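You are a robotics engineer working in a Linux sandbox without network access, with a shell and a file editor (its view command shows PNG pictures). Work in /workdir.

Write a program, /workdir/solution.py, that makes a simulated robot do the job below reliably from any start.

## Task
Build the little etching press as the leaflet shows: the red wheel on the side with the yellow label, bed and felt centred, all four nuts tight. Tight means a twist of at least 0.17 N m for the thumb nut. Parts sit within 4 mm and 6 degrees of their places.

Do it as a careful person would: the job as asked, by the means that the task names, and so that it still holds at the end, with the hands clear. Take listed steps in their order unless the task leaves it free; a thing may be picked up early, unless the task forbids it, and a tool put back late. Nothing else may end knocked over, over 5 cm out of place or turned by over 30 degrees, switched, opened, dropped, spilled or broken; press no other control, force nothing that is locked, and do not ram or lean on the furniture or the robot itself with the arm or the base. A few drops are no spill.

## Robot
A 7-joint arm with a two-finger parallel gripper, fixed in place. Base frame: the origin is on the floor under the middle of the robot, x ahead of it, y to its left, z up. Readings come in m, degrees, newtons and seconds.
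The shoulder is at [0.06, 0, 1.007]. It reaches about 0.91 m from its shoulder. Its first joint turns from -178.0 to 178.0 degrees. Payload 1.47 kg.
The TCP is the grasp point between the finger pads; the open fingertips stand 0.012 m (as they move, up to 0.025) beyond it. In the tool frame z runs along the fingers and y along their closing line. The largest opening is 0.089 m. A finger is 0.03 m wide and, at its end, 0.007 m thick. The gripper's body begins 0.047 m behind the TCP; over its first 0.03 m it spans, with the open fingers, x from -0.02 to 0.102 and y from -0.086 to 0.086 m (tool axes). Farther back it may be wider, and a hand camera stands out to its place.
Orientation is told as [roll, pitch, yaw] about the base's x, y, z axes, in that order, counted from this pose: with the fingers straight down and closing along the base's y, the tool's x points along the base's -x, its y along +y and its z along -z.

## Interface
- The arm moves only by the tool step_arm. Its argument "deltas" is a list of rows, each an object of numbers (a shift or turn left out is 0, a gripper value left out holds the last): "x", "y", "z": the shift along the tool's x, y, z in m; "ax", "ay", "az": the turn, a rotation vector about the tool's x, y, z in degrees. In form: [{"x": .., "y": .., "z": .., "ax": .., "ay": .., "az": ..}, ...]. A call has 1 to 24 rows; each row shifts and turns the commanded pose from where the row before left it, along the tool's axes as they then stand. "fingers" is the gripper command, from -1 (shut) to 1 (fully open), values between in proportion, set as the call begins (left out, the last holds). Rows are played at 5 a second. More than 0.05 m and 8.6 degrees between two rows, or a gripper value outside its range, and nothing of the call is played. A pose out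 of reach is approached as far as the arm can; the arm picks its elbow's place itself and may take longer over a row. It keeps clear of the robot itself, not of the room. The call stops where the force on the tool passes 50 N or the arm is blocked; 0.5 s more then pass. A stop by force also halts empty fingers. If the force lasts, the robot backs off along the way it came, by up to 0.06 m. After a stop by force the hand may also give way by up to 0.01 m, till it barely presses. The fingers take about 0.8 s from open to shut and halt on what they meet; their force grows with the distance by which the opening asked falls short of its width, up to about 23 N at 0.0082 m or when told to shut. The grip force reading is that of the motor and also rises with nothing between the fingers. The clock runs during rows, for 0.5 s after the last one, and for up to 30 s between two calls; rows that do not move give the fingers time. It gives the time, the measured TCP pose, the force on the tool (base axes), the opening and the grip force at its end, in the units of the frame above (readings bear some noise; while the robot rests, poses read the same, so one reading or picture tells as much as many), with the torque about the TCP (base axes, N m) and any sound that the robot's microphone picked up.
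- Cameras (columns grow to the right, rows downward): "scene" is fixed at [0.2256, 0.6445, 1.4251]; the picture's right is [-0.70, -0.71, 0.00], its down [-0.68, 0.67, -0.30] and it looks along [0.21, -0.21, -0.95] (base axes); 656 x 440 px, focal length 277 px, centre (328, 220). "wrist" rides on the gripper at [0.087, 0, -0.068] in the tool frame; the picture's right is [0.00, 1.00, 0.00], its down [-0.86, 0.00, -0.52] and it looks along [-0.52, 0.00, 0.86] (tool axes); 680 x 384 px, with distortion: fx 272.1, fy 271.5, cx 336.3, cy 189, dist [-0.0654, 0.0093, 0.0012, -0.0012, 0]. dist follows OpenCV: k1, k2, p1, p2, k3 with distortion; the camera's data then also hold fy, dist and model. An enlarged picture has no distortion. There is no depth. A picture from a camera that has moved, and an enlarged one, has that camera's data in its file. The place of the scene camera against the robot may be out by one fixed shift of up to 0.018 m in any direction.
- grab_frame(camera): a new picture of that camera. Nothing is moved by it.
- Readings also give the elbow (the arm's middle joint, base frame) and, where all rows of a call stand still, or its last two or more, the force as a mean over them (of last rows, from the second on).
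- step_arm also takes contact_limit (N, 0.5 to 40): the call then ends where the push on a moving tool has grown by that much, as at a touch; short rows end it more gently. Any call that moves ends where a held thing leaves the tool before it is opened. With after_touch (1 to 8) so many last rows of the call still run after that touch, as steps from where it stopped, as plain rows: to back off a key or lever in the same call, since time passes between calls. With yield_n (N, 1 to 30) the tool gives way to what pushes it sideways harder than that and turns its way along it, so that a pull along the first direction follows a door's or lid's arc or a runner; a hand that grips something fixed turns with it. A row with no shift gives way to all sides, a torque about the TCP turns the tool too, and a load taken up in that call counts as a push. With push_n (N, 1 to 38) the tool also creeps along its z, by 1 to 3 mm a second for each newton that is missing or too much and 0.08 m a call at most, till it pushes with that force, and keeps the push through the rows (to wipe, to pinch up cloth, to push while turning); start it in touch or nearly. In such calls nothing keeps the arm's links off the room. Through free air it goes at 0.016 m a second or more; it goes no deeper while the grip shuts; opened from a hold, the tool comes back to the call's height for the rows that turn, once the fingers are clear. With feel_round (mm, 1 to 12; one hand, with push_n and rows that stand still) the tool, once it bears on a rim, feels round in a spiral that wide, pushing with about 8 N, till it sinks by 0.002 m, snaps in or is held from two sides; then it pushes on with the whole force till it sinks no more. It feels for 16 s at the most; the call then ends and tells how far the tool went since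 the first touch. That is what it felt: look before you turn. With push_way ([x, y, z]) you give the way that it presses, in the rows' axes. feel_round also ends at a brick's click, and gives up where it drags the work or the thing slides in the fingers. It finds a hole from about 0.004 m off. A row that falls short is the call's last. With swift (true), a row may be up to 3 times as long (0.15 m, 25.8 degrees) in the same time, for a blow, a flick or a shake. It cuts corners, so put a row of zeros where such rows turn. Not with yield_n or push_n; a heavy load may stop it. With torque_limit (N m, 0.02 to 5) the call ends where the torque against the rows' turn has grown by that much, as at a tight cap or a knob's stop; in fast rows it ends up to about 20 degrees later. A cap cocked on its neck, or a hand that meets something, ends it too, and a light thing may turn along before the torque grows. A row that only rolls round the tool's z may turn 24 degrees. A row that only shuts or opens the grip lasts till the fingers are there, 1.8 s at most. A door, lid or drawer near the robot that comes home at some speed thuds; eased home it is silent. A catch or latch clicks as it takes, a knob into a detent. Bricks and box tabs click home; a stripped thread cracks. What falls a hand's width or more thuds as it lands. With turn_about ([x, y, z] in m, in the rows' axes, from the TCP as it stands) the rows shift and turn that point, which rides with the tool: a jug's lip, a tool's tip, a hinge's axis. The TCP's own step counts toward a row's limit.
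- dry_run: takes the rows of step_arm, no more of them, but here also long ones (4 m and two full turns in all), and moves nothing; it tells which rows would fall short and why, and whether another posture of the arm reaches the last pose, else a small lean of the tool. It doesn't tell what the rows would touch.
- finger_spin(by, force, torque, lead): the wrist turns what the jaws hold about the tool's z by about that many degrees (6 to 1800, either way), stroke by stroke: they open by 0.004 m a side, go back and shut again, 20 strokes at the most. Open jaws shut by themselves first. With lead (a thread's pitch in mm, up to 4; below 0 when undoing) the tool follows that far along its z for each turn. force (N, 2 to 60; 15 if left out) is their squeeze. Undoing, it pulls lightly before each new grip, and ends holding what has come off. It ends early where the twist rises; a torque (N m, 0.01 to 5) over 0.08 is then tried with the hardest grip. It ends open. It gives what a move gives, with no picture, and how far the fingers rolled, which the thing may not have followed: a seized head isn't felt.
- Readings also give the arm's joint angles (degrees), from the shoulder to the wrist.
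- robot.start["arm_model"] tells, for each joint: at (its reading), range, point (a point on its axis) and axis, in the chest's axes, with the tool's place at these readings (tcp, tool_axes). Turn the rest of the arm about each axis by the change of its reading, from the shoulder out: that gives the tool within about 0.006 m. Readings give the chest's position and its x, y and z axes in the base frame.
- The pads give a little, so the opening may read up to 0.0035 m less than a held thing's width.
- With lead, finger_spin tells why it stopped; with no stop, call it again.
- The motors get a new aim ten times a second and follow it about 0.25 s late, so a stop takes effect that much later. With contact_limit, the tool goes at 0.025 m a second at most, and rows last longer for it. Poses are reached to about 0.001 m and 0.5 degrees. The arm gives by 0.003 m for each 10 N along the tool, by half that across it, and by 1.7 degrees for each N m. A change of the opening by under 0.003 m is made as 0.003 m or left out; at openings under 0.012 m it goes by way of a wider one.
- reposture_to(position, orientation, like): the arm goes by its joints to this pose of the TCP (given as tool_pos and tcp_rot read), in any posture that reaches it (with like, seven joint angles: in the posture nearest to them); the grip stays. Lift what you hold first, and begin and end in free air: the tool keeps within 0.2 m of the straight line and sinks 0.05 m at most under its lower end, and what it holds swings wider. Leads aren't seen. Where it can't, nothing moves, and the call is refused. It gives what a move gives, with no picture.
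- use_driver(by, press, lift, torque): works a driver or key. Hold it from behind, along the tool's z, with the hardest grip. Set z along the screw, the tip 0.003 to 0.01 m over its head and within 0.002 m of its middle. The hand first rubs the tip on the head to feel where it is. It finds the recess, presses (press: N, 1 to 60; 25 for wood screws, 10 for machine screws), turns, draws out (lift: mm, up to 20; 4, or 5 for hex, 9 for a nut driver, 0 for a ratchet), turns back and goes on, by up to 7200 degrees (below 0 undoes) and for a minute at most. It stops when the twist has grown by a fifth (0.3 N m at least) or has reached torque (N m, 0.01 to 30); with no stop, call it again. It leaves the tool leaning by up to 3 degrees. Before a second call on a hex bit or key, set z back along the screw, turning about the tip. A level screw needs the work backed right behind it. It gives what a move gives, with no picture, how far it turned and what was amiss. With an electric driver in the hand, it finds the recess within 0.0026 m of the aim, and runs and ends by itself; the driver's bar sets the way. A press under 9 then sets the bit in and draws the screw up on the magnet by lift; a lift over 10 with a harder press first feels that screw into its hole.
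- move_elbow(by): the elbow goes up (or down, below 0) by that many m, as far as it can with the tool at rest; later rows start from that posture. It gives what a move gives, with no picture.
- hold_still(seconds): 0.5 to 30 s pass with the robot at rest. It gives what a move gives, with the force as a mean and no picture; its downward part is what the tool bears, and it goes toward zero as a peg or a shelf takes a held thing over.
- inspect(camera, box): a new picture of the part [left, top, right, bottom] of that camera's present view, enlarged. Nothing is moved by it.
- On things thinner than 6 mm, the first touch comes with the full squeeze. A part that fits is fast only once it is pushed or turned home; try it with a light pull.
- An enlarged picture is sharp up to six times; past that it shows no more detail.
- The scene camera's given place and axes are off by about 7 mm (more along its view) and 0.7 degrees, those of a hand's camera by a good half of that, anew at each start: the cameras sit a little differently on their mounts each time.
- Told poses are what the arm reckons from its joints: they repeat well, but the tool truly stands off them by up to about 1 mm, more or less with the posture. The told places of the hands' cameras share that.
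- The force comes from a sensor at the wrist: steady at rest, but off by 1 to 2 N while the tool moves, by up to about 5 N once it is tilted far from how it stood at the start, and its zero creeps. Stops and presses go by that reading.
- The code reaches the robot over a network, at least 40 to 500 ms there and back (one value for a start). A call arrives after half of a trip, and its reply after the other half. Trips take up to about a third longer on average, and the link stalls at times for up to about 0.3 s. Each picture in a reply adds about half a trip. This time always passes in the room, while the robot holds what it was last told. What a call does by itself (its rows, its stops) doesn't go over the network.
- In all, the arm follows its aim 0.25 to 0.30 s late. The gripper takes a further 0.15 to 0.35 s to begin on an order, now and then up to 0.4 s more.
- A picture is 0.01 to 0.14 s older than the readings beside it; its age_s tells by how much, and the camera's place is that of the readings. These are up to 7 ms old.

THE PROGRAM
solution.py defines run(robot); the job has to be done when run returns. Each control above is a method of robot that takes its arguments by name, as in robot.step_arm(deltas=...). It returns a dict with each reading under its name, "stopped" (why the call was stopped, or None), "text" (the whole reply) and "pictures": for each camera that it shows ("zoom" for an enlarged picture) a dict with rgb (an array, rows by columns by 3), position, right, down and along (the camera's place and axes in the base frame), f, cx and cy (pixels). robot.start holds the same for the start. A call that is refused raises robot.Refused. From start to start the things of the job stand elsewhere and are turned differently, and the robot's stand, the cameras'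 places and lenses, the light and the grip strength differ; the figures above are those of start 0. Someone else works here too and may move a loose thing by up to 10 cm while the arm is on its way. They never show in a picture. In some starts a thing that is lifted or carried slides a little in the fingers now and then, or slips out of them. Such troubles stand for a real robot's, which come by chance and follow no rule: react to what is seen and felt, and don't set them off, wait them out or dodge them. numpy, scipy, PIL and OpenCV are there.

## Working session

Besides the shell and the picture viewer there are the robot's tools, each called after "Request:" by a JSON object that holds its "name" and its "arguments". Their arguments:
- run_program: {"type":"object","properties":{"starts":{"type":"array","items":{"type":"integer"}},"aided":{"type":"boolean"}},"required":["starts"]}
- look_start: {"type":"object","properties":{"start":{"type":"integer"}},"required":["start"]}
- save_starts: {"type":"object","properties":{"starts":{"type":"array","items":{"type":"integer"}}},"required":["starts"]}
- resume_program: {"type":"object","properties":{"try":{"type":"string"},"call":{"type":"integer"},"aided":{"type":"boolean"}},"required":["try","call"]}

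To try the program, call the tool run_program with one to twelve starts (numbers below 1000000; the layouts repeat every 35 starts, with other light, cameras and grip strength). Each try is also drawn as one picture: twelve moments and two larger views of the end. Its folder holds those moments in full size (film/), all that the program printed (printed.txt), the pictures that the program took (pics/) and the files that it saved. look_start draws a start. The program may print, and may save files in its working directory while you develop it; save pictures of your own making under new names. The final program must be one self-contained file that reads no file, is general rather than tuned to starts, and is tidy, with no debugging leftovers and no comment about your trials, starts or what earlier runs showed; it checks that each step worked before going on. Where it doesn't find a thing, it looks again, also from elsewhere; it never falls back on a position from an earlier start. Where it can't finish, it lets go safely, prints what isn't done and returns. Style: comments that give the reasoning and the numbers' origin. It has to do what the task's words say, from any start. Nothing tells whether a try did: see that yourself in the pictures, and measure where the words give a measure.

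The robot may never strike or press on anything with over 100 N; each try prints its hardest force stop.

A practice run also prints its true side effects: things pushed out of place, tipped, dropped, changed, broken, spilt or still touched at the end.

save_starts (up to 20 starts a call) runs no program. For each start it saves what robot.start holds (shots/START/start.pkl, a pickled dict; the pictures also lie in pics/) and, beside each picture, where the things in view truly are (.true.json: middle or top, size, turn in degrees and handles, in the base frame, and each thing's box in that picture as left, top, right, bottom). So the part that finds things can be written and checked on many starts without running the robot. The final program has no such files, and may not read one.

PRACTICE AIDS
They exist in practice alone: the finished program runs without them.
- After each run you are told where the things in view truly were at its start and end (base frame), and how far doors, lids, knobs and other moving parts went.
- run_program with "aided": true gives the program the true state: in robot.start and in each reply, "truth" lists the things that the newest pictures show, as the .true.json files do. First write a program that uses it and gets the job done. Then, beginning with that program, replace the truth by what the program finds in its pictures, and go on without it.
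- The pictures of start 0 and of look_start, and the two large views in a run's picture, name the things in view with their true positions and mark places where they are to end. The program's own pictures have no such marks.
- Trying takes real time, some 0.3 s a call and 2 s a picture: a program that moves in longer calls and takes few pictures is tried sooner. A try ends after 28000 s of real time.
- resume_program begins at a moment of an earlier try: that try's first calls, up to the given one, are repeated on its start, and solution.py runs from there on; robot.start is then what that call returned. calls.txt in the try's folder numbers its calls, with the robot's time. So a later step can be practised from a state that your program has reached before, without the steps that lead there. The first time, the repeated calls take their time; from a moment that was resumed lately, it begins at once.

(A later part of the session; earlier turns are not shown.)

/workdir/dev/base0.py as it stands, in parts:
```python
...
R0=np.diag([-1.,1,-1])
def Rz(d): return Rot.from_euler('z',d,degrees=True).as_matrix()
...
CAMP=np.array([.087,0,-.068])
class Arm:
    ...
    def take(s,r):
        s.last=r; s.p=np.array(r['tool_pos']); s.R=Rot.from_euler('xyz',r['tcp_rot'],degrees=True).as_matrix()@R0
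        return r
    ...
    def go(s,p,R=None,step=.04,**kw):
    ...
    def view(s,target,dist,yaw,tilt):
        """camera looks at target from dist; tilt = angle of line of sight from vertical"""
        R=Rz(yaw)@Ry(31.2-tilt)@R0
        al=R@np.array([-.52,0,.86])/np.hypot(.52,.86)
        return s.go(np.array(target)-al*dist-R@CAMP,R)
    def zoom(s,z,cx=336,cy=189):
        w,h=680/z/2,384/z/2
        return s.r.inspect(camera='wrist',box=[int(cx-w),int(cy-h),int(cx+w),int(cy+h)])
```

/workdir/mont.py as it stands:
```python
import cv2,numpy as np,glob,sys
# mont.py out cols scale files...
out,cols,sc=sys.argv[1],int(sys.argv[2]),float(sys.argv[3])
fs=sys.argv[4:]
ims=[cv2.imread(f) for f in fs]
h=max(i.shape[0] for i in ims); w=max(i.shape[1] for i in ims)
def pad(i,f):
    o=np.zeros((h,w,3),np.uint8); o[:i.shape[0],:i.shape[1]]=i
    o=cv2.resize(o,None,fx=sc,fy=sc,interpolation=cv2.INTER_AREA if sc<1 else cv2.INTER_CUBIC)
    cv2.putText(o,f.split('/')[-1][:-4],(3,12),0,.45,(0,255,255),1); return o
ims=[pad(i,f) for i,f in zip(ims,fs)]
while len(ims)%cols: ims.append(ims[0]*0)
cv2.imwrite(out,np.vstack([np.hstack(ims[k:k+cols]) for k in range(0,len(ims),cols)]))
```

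View /workdir/m.png

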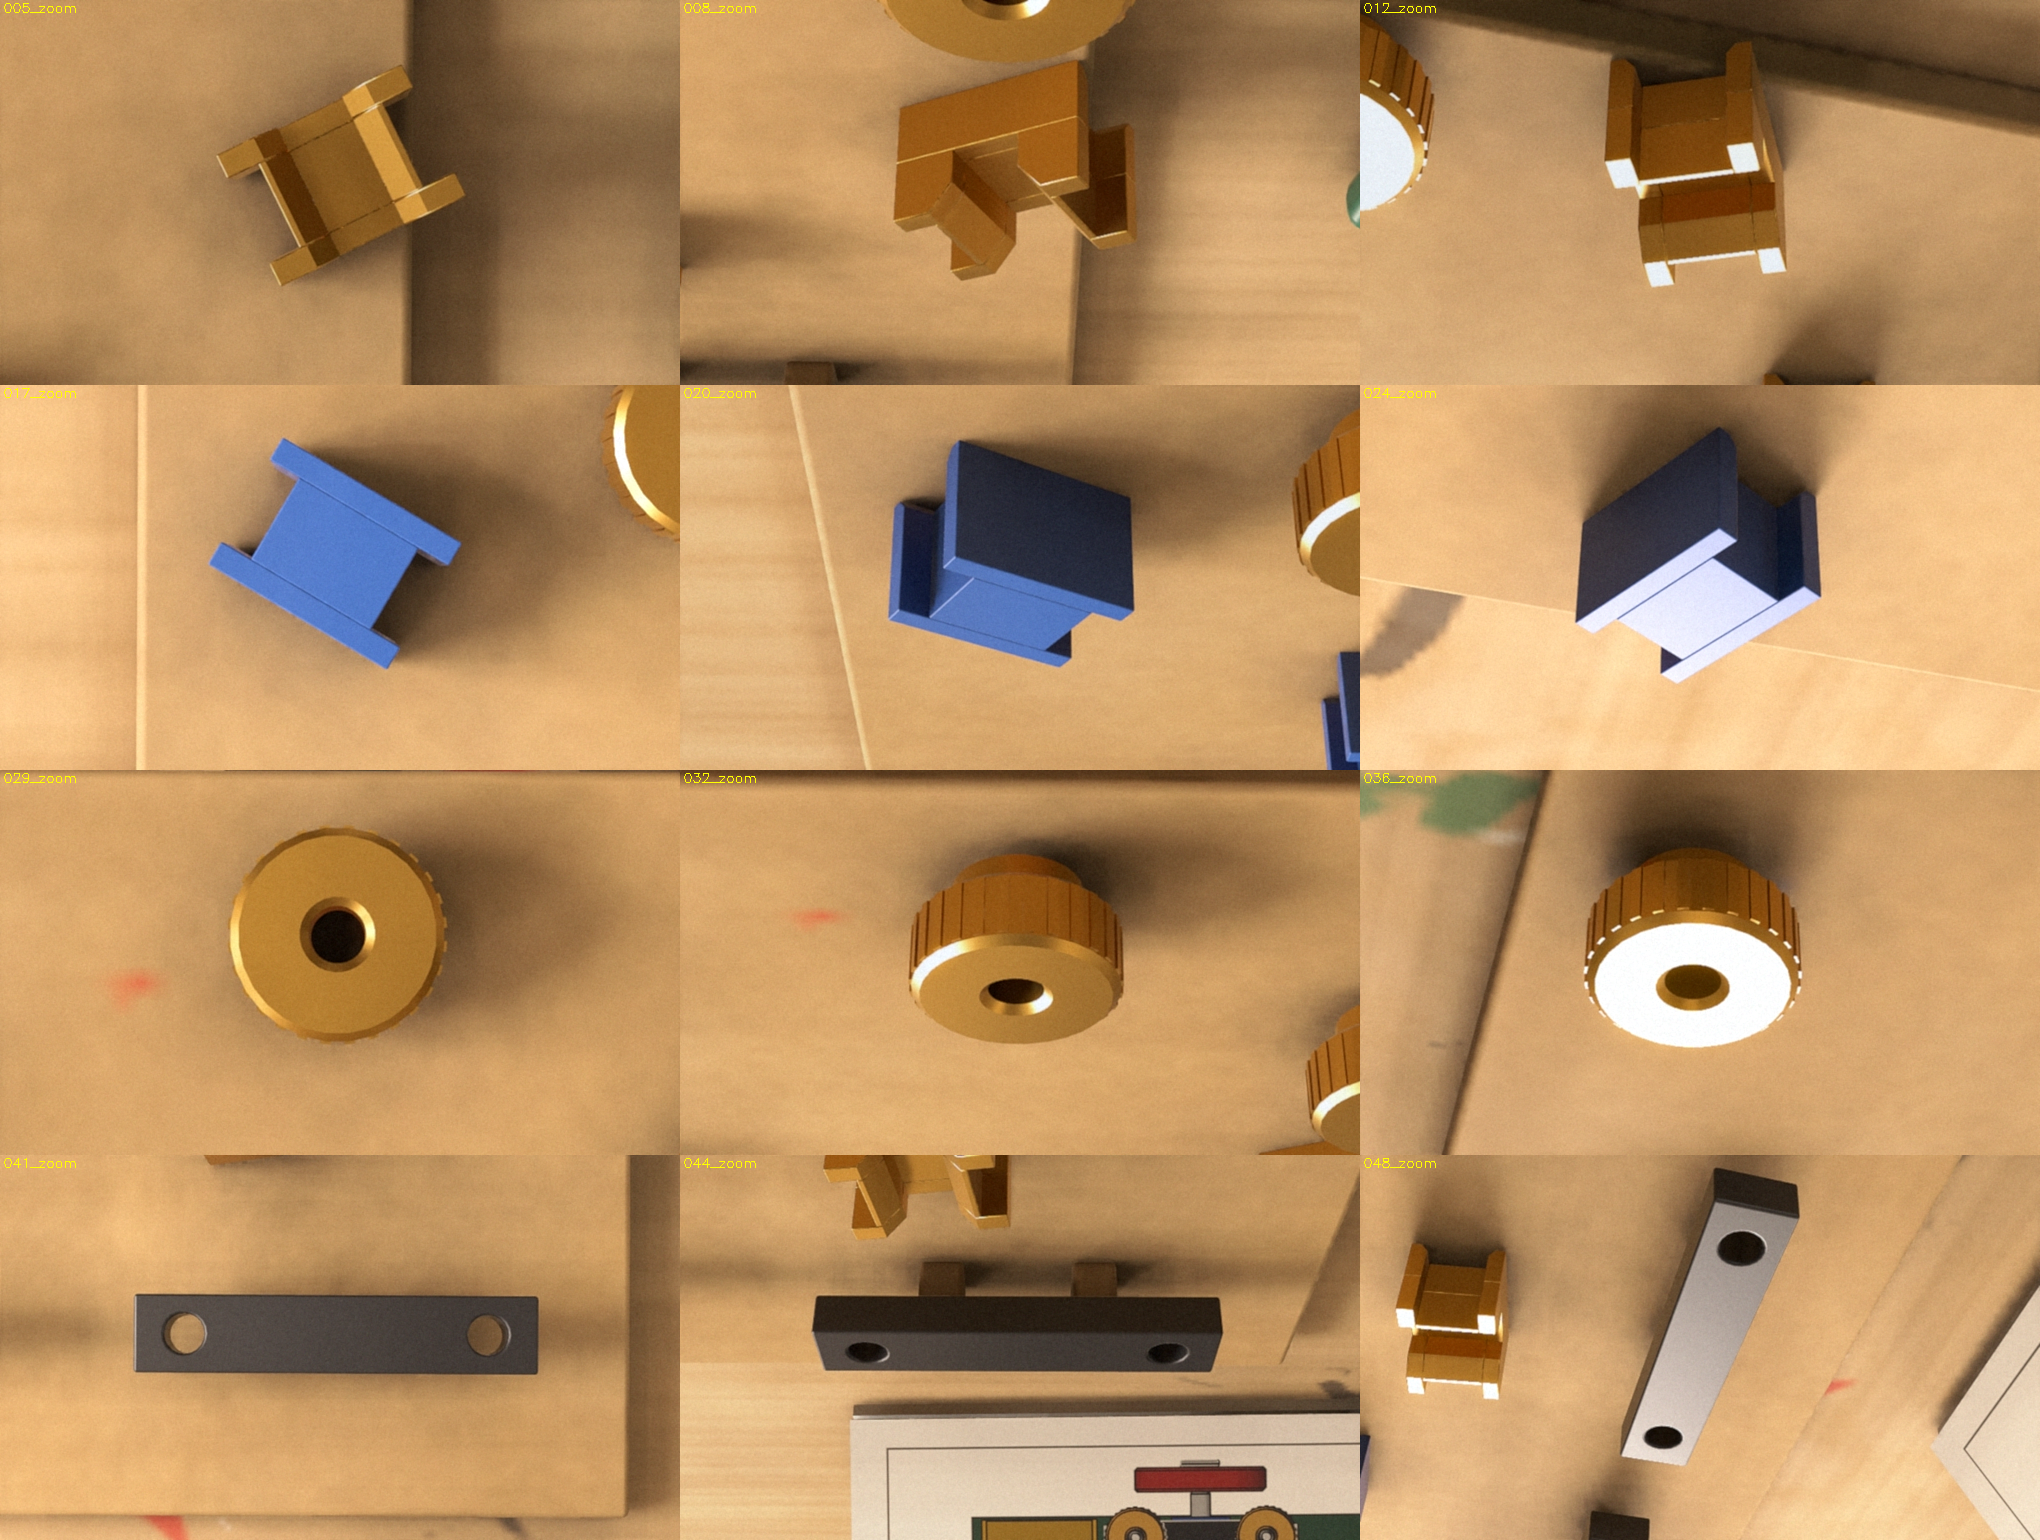

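View /workdir/m2.png

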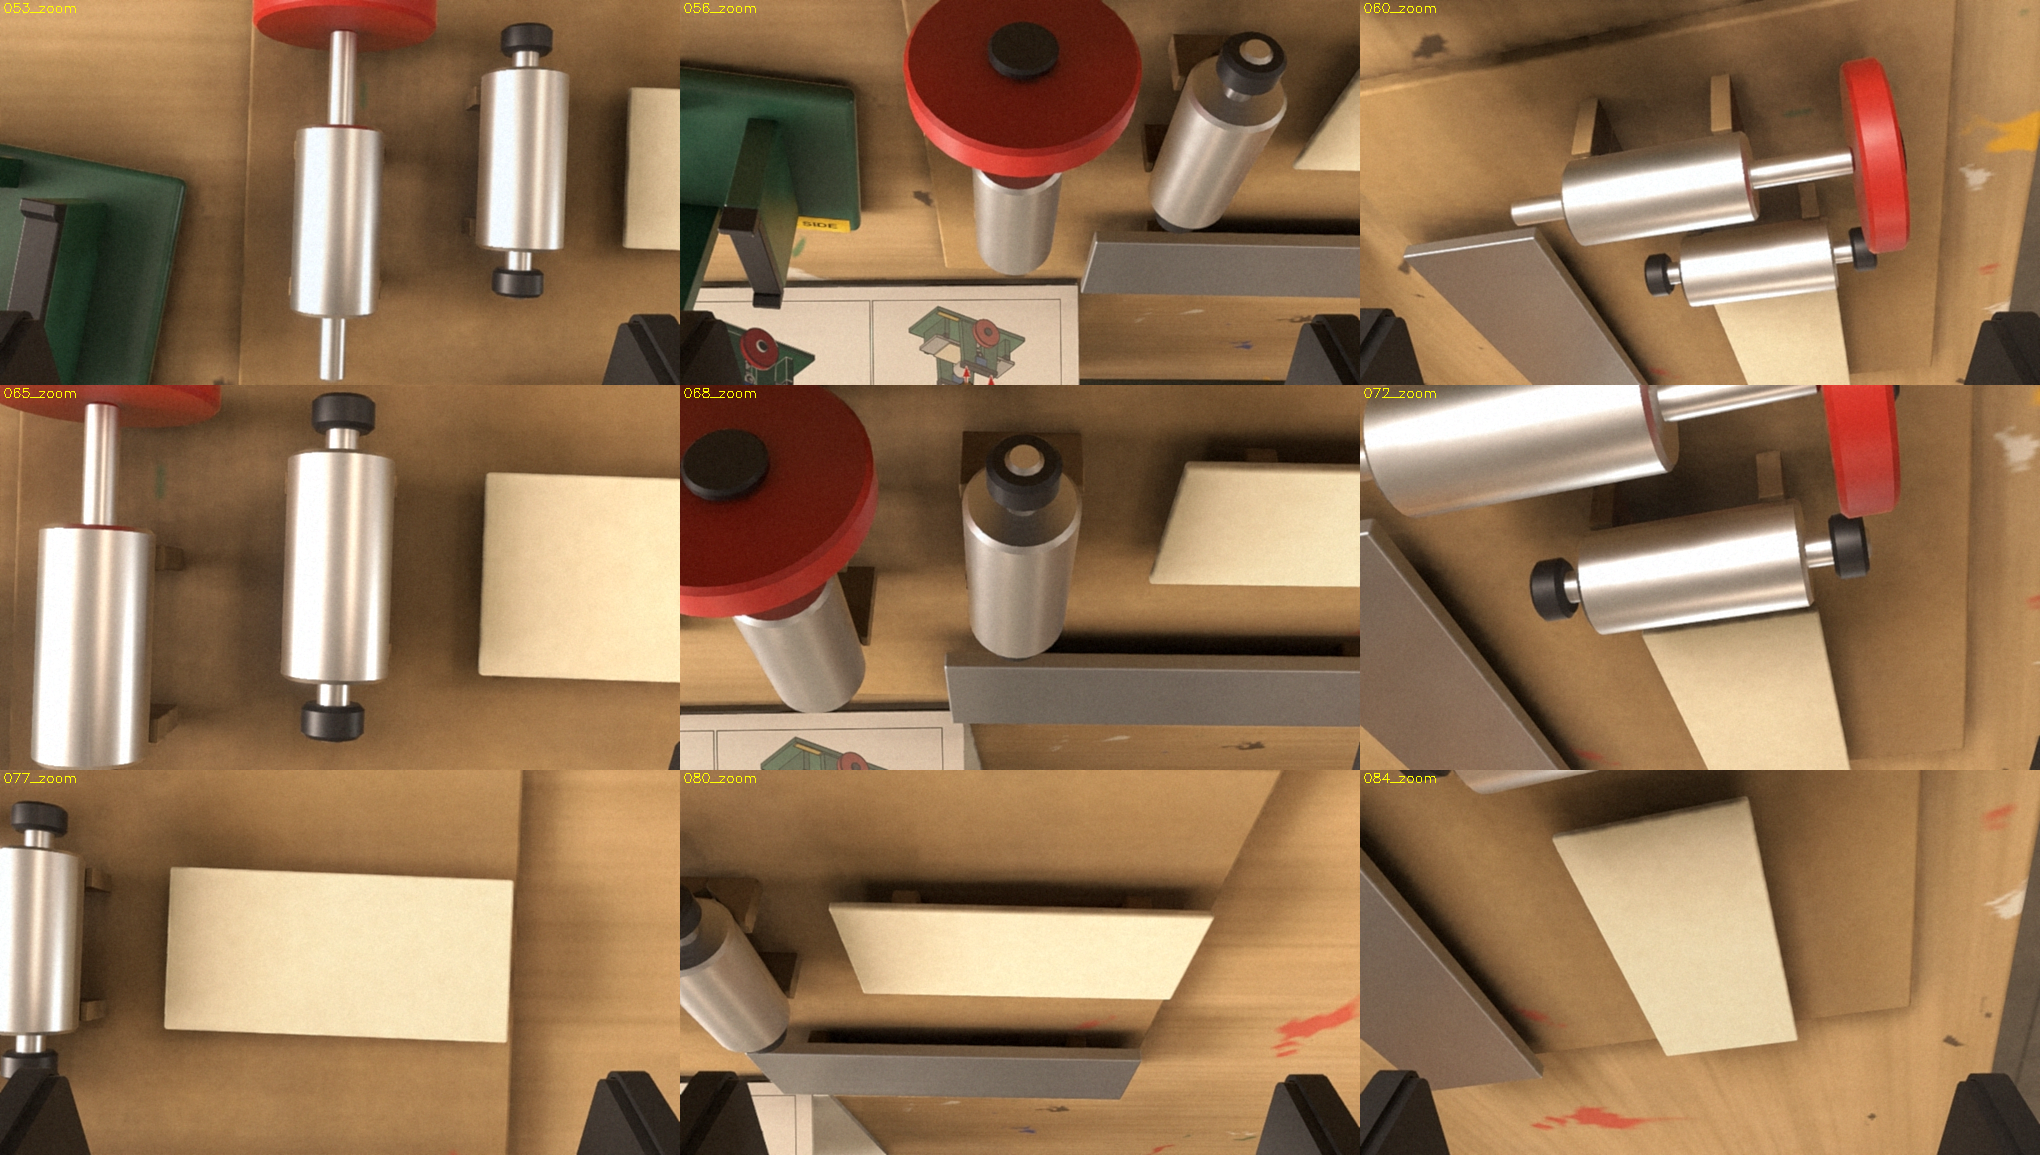

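```bash
cd /workdir; cat >> dev/base0.py <<'EOF'
    def shot(a,p,z,log=None):
        c=a.p+a.R@CAMP; v=a.R.T@(np.array(p)-c)
        x=v[1]; y=v@[-.855,0,-.519]; d=v@[-.519,0,.855]
        a.r.hold_still(seconds=.5)
        w,h=680/z/2,384/z/2
        r=a.zoom(z,np.clip(336+272*x/d,w,680-w),np.clip(189+272*y/d,h,384-h))
        if log is not None: log.append({k:v for k,v in r.items() if k!='truth'})
        return r
EOF
cat dev/base0.py > solution.py; cat >> solution.py <<'EOF'
def run(robot):
    t0=time.time()
    a=Arm(robot); L=[]
    T={}
    for t in robot.start['truth']: T.setdefault(t['name'],[]).append(np.array(t['centre']))
    f=T['press frame'][0]
    sc=robot.start['pictures']['scene']
    # gripper seen by the scene camera
    P=np.array([.16,.42,1.05])
    for yaw,g in ((30,1),(30,-.6),(-60,-.6),(-60,1),(-60,.3),(-150,.3)):
        a.go(P,Rz(yaw)@R0,fingers=g); a.take(robot.hold_still(seconds=1))
        v=P+[0,0,.04]-sc['position']; u=sc['cx']+sc['f']*(v@sc['right'])/(v@sc['along']); w=sc['cy']+sc['f']*(v@sc['down'])/(v@sc['along'])
        L.append(robot.inspect(camera='scene',box=[int(max(0,u-164)),int(max(0,w-110)),int(max(0,u-164))+328,int(max(0,w-110))+220]))
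    # fingers from the wrist camera
    a.go([.5,.33,.9],Rz(-90)@R0)
    a.go([.62,.03,.9],Rz(-90)@R0)
    for g in (1,.2,-.4,-1):
        a.go(a.p,fingers=g); a.take(robot.hold_still(seconds=1))
        L.append(a.zoom(2,336,288))
        if g<0: L.append(a.zoom(4,336,290))
    for g in (1,.6,.2,-.2,-.5,-.8,-1):
        a.go([.62,.03,.775],Rz(-90)@R0,fingers=g); a.take(robot.hold_still(seconds=1))
        a.go([.62,.03,.745],step=.002,contact_limit=3); print('TOUCH',g,a.last['text'][:600])
        r=robot.hold_still(seconds=1); print(r['tool_pos'],r['force'])
    a.go([.62,.03,.95],fingers=1)
    a.go([.3,.35,.98],Rz(30)@R0)
    for yaw,tilt in ((30,0),(30,35),(30,55),(-10,45),(-55,50),(-55,25),(-100,40),(-145,0),(-145,35),(-190,40),(-235,50),(-235,20),(-280,45)):
        a.view(f+[0,0,.02],.27,yaw,tilt); a.shot(f,2,L); a.shot(f+[0,0,.04],4,L)
    pickle.dump(L,open('calib.pkl','wb'))
    print('real',time.time()-t0)
EOF
```

```text
(no output)
```

Request:
{"name": "run_program", "arguments": {"starts": [11], "aided": true}}

```text
start 11: the program ran to its end; ended at 143 s after 129 calls; force stops 0; side effects: none; picture: runs/005_start11/film.png
truly, at the start (base frame, m): press frame middle [0.248, 0.385, 0.795], turned 124.0 degrees; drive roller middle [0.121, 0.476, 0.778], turned -47.0 degrees; press bed middle [0.11, 0.627, 0.76], turned -47.0 degrees; felt pad middle [0.013, 0.577, 0.758], turned -47.0 degrees; top roller middle [0.076, 0.51, 0.77], turned -47.0 degrees; brass bearing middle [0.353, 0.283, 0.756], turned -19.0 degrees; pressure block middle [0.45, 0.201, 0.756], turned -45.0 degrees; yoke bar middle [0.441, 0.304, 0.761], turned -45.0 degrees; brass bearing middle [0.421, 0.264, 0.756], turned -37.0 degrees;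 pressure block middle [0.458, 0.126, 0.756], turned 105.0 degrees; yoke bar middle [0.516, 0.229, 0.761], turned -45.0 degrees; thumb nut middle [0.322, 0.251, 0.755], turned 18.0 degrees; thumb nut middle [0.337, 0.191, 0.755], turned -180.0 degrees; thumb nut middle [0.417, 0.148, 0.755], turned 30.0 degrees; thumb nut middle [0.64, 0.199, 0.747], turned 65.0 degrees; roller board middle [0.079, 0.557, 0.756], turned -47.0 degrees
truly, at the end (base frame, m): press frame middle [0.248, 0.385, 0.795], turned 124.0 degrees; drive roller middle [0.121, 0.476, 0.778], turned -47.0 degrees; press bed middle [0.11, 0.627, 0.76], turned -47.0 degrees; felt pad middle [0.013, 0.577, 0.758], turned -47.0 degrees; top roller middle [0.076, 0.51, 0.77], turned -47.0 degrees; brass bearing middle [0.353, 0.283, 0.756], turned -19.0 degrees; pressure block middle [0.45, 0.201, 0.756], turned -45.0 degrees; yoke bar middle [0.441, 0.304, 0.761], turned -45.0 degrees; brass bearing middle [0.421, 0.264, 0.756], turned -37.0 degrees; pressure block middle [0.458, 0.126, 0.756], turned 105.0 degrees; yoke bar middle [0.516, 0.229, 0.761], turned -45.0 degrees; thumb nut middle [0.322, 0.251, 0.755], turned 18.0 degrees; thumb nut middle [0.337, 0.191, 0.755], turned -180.0 degrees; thumb nut middle [0.417, 0.148, 0.755], turned 30.0 degrees; thumb nut middle [0.64, 0.199, 0.747], turned 65.0 degrees; fittings board middle [0.429, 0.217, 0.748], turned -45.0 degrees
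rce on the tool changed by as much as was asked; the commanded pose now lies on the row's line, as far along as the tool got
[0.6194, 0.0298, 0.7643] [0.3, -0.2, 0.1]
go err [ 0.7 -0.2  0.3] [0.1 0.  0.3] None F [0.4, 0.2, 0.2] M [-0.04, 0.04, -0.01] w 0.0887 0.1 t 88.0 [24.8, 19.8, -25.5, 96.3, 9.3, 65.9, -93.3]
go err [-0.2  1.1  0.2] [-0.04 -0.14 -0.2 ] None F [0.2, -0.1, -0.2] M [0.03, 0.06, -0.01] w 0.0887 0.0 t 91.6 [53.2, -8.9, 2.4, 124.4, 0.2, 64.4, -154.3]
go err [ 0.1 -0.3 -0.5] [-0.03  0.22  0.45] None F [0.3, 0.1, 1.0] M [0.03, -0.02, -0.02] w 0.0887 0.0 t 93.3 [56.1, 22.1, -2.3, 85.6, 13.1, 101.3, -157.4]
go err [ 0.1  0.1 -0.5] [ 0.01 -0.22 -0.41] None F [0.5, -0.2, -0.3] M [0.03, 0.07, 0.0] w 0.0887 0.1 t 97.3 [63.8, -20.3, 6.4, 136.8, -0.4, 60.4, -139.6]
go err [-0.6  0.4  0.5] [ 0.  -0.   0.2] None F [0.9, -0.3, -0.8] M [0.06, 0.09, 0.04] w 0.0887 0.0 t 100.7 [64.5, -37.3, 19.7, 158.3, -9.9, 42.8, -121.8]
go err [ 0.6  0.7 -0.3] [-0.1   0.02 -0.32] None F [0.4, 0.0, -0.6] M [0.0, 0.04, -0.01] w 0.0887 0.0 t 104.8 [50.9, -11.4, 30.3, 129.4, -9.3, 61.1, -84.5]
go err [-0.  -0.1  0.3] [0.19 0.25 0.27] None F [0.4, 0.5, -0.8] M [-0.1, 0.03, -0.03] w 0.0887 0.0 t 108.8 [52.7, 16.4, 31.8, 100.2, -20.7, 81.1, -34.8]
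go err [-0.2 -0.5  0.4] [ 0.06 -0.08 -0.01] None F [0.0, -0.2, 0.4] M [0.04, 0.02, -0.02] w 0.0887 0.1 t 112.5 [39.2, -8.3, 25.1, 123.2, 10.0, 61.6, -65.5]
go err [ 0.5  0.4 -1. ] [-0.1   0.02 -0.1 ] None F [0.4, 0.3, 0.2] M [-0.05, 0.05, -0.02] w 0.0887 0.0 t 116.5 [43.1, 15.0, 27.3, 98.5, -8.5, 77.2, -7.2]
go err [-0.3 -0.8 -0.2] [ 0.2   0.02 -0.1 ] None F [1.3, -0.1, -1.1] M [0.05, 0.1, 0.07] w 0.0887 0.0 t 121.0 [41.2, -37.5, 32.2, 154.4, 1.5, 32.7, 36.2]
go err [0.6 0.6 0.4] [-0.33 -0.23  0.23] None F [0.2, 0.3, 0.0] M [-0.03, 0.04, -0.02] w 0.0887 0.0 t 125.0 [34.1, 6.3, 26.9, 108.3, -1.7, 69.7, 26.3]
go err [-0.9 -0.4 -0.3] [ 0.19 -0.03 -0.33] None F [0.4, -0.1, 0.3] M [0.01, 0.04, -0.01] w 0.0887 0.0 t 129.0 [29.4, 0.4, 21.6, 115.9, 8.3, 68.0, 58.0]
go err [0.1 0.1 0.6] [0.   0.35 0.2 ] None F [0.3, -0.7, 1.1] M [0.07, -0.01, -0.03] w 0.0887 0.0 t 133.1 [23.8, -16.5, 16.0, 137.2, 27.3, 60.5, 80.1]
go err [ 0.1  0.7 -0.2] [-0.22 -0.03  0.08] None F [0.2, 0.1, -0.4] M [-0.01, 0.02, -0.02] w 0.0887 0.1 t 136.8 [25.5, -7.3, 39.4, 119.6, -5.6, 71.9, 121.4]
go err [-0.3 -0.6 -1.1] [ 0.28 -0.15 -0.02] None F [0.7, -0.5, 0.3] M [0.07, 0.1, 0.02] w 0.0887 0.0 t 141.1 [27.5, -39.2, 26.7, 152.2, 29.0, 54.4, 135.5]
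real 76.39344072341919
```

```bash
cd /workdir; ls runs/005_start11; grep -A12 TOUCH runs/005_start11/printed.txt | grep -E "TOUCH|tool_pos|^\[|grip_w|^force" | tr '\n' ' ' | sed 's/TOUCH/\n/g'; F=(runs/005_start11/pics/*zoom.png); python3 mont.py m.png 3 1 ${F[@]:0:12}
```

```text
calib.pkl
calls.txt
film
film.png
pics
printed.txt
solution.py

 1 t: 45.0 tool_pos: [0.6206, 0.0294, 0.7524] force: [0.2, 0.1, 0.6] grip_width: 0.0887 
 0.6 t: 52.1 tool_pos: [0.6195, 0.0305, 0.7586] force: [0.4, 0.0, 0.1] grip_width: 0.0707 
 0.2 t: 58.8 tool_pos: [0.62, 0.0298, 0.7624] force: [0.2, -0.2, 0.7] grip_width: 0.0527 
 -0.2 t: 65.4 tool_pos: [0.6202, 0.0299, 0.7645] force: [0.2, 0.2, 0.5] grip_width: 0.036 
 -0.5 t: 71.8 tool_pos: [0.6198, 0.03, 0.7653] force: [0.3, -0.3, 0.5] grip_width: 0.022 
 -0.8 t: 78.2 tool_pos: [0.6204, 0.03, 0.765] force: [-0.1, 0.0, 1.1] grip_width: 0.01 
 -1 t: 84.8 tool_pos: [0.6193, 0.0299, 0.7643] force: [0.1, -0.1, 0.5] grip_width: 0.0 
```

View /workdir/m.png

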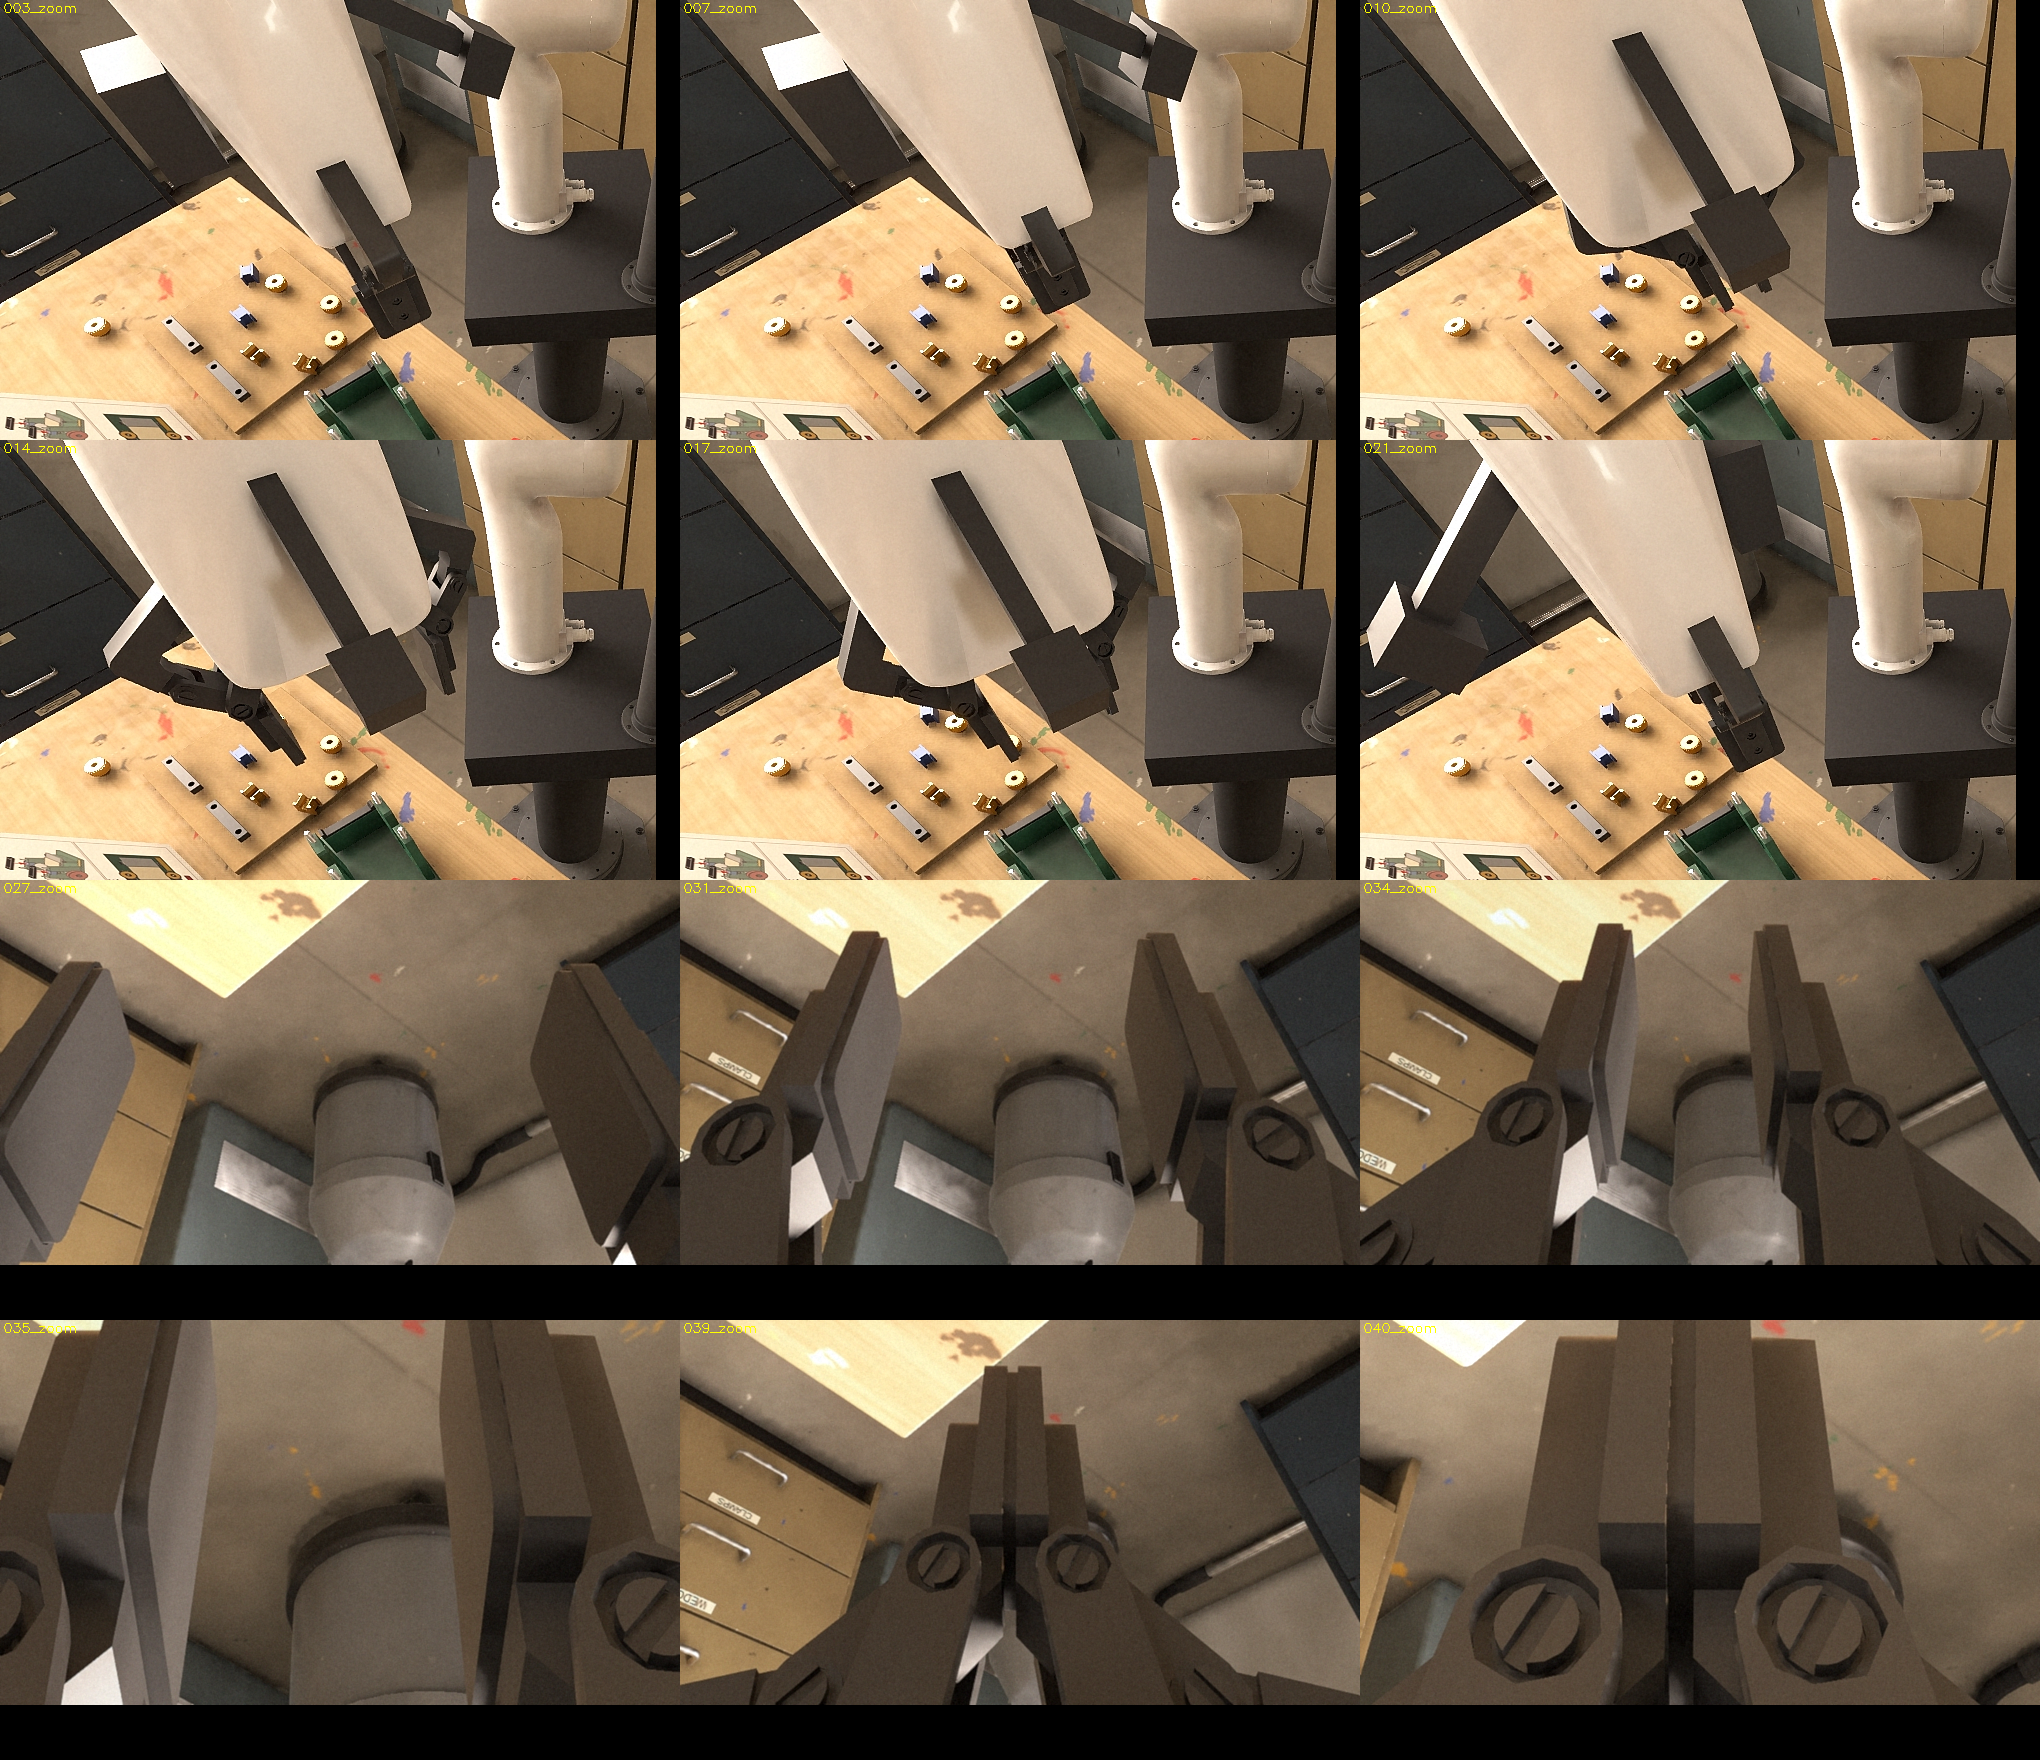

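```bash
cd /workdir; F=(runs/005_start11/pics/*zoom.png); python3 mont.py m.png 3 1 ${F[12]} ${F[13]} ${F[16]} ${F[17]} ${F[20]} ${F[21]} ${F[28]} ${F[29]} ${F[19]}
```

```text
(no output)
```

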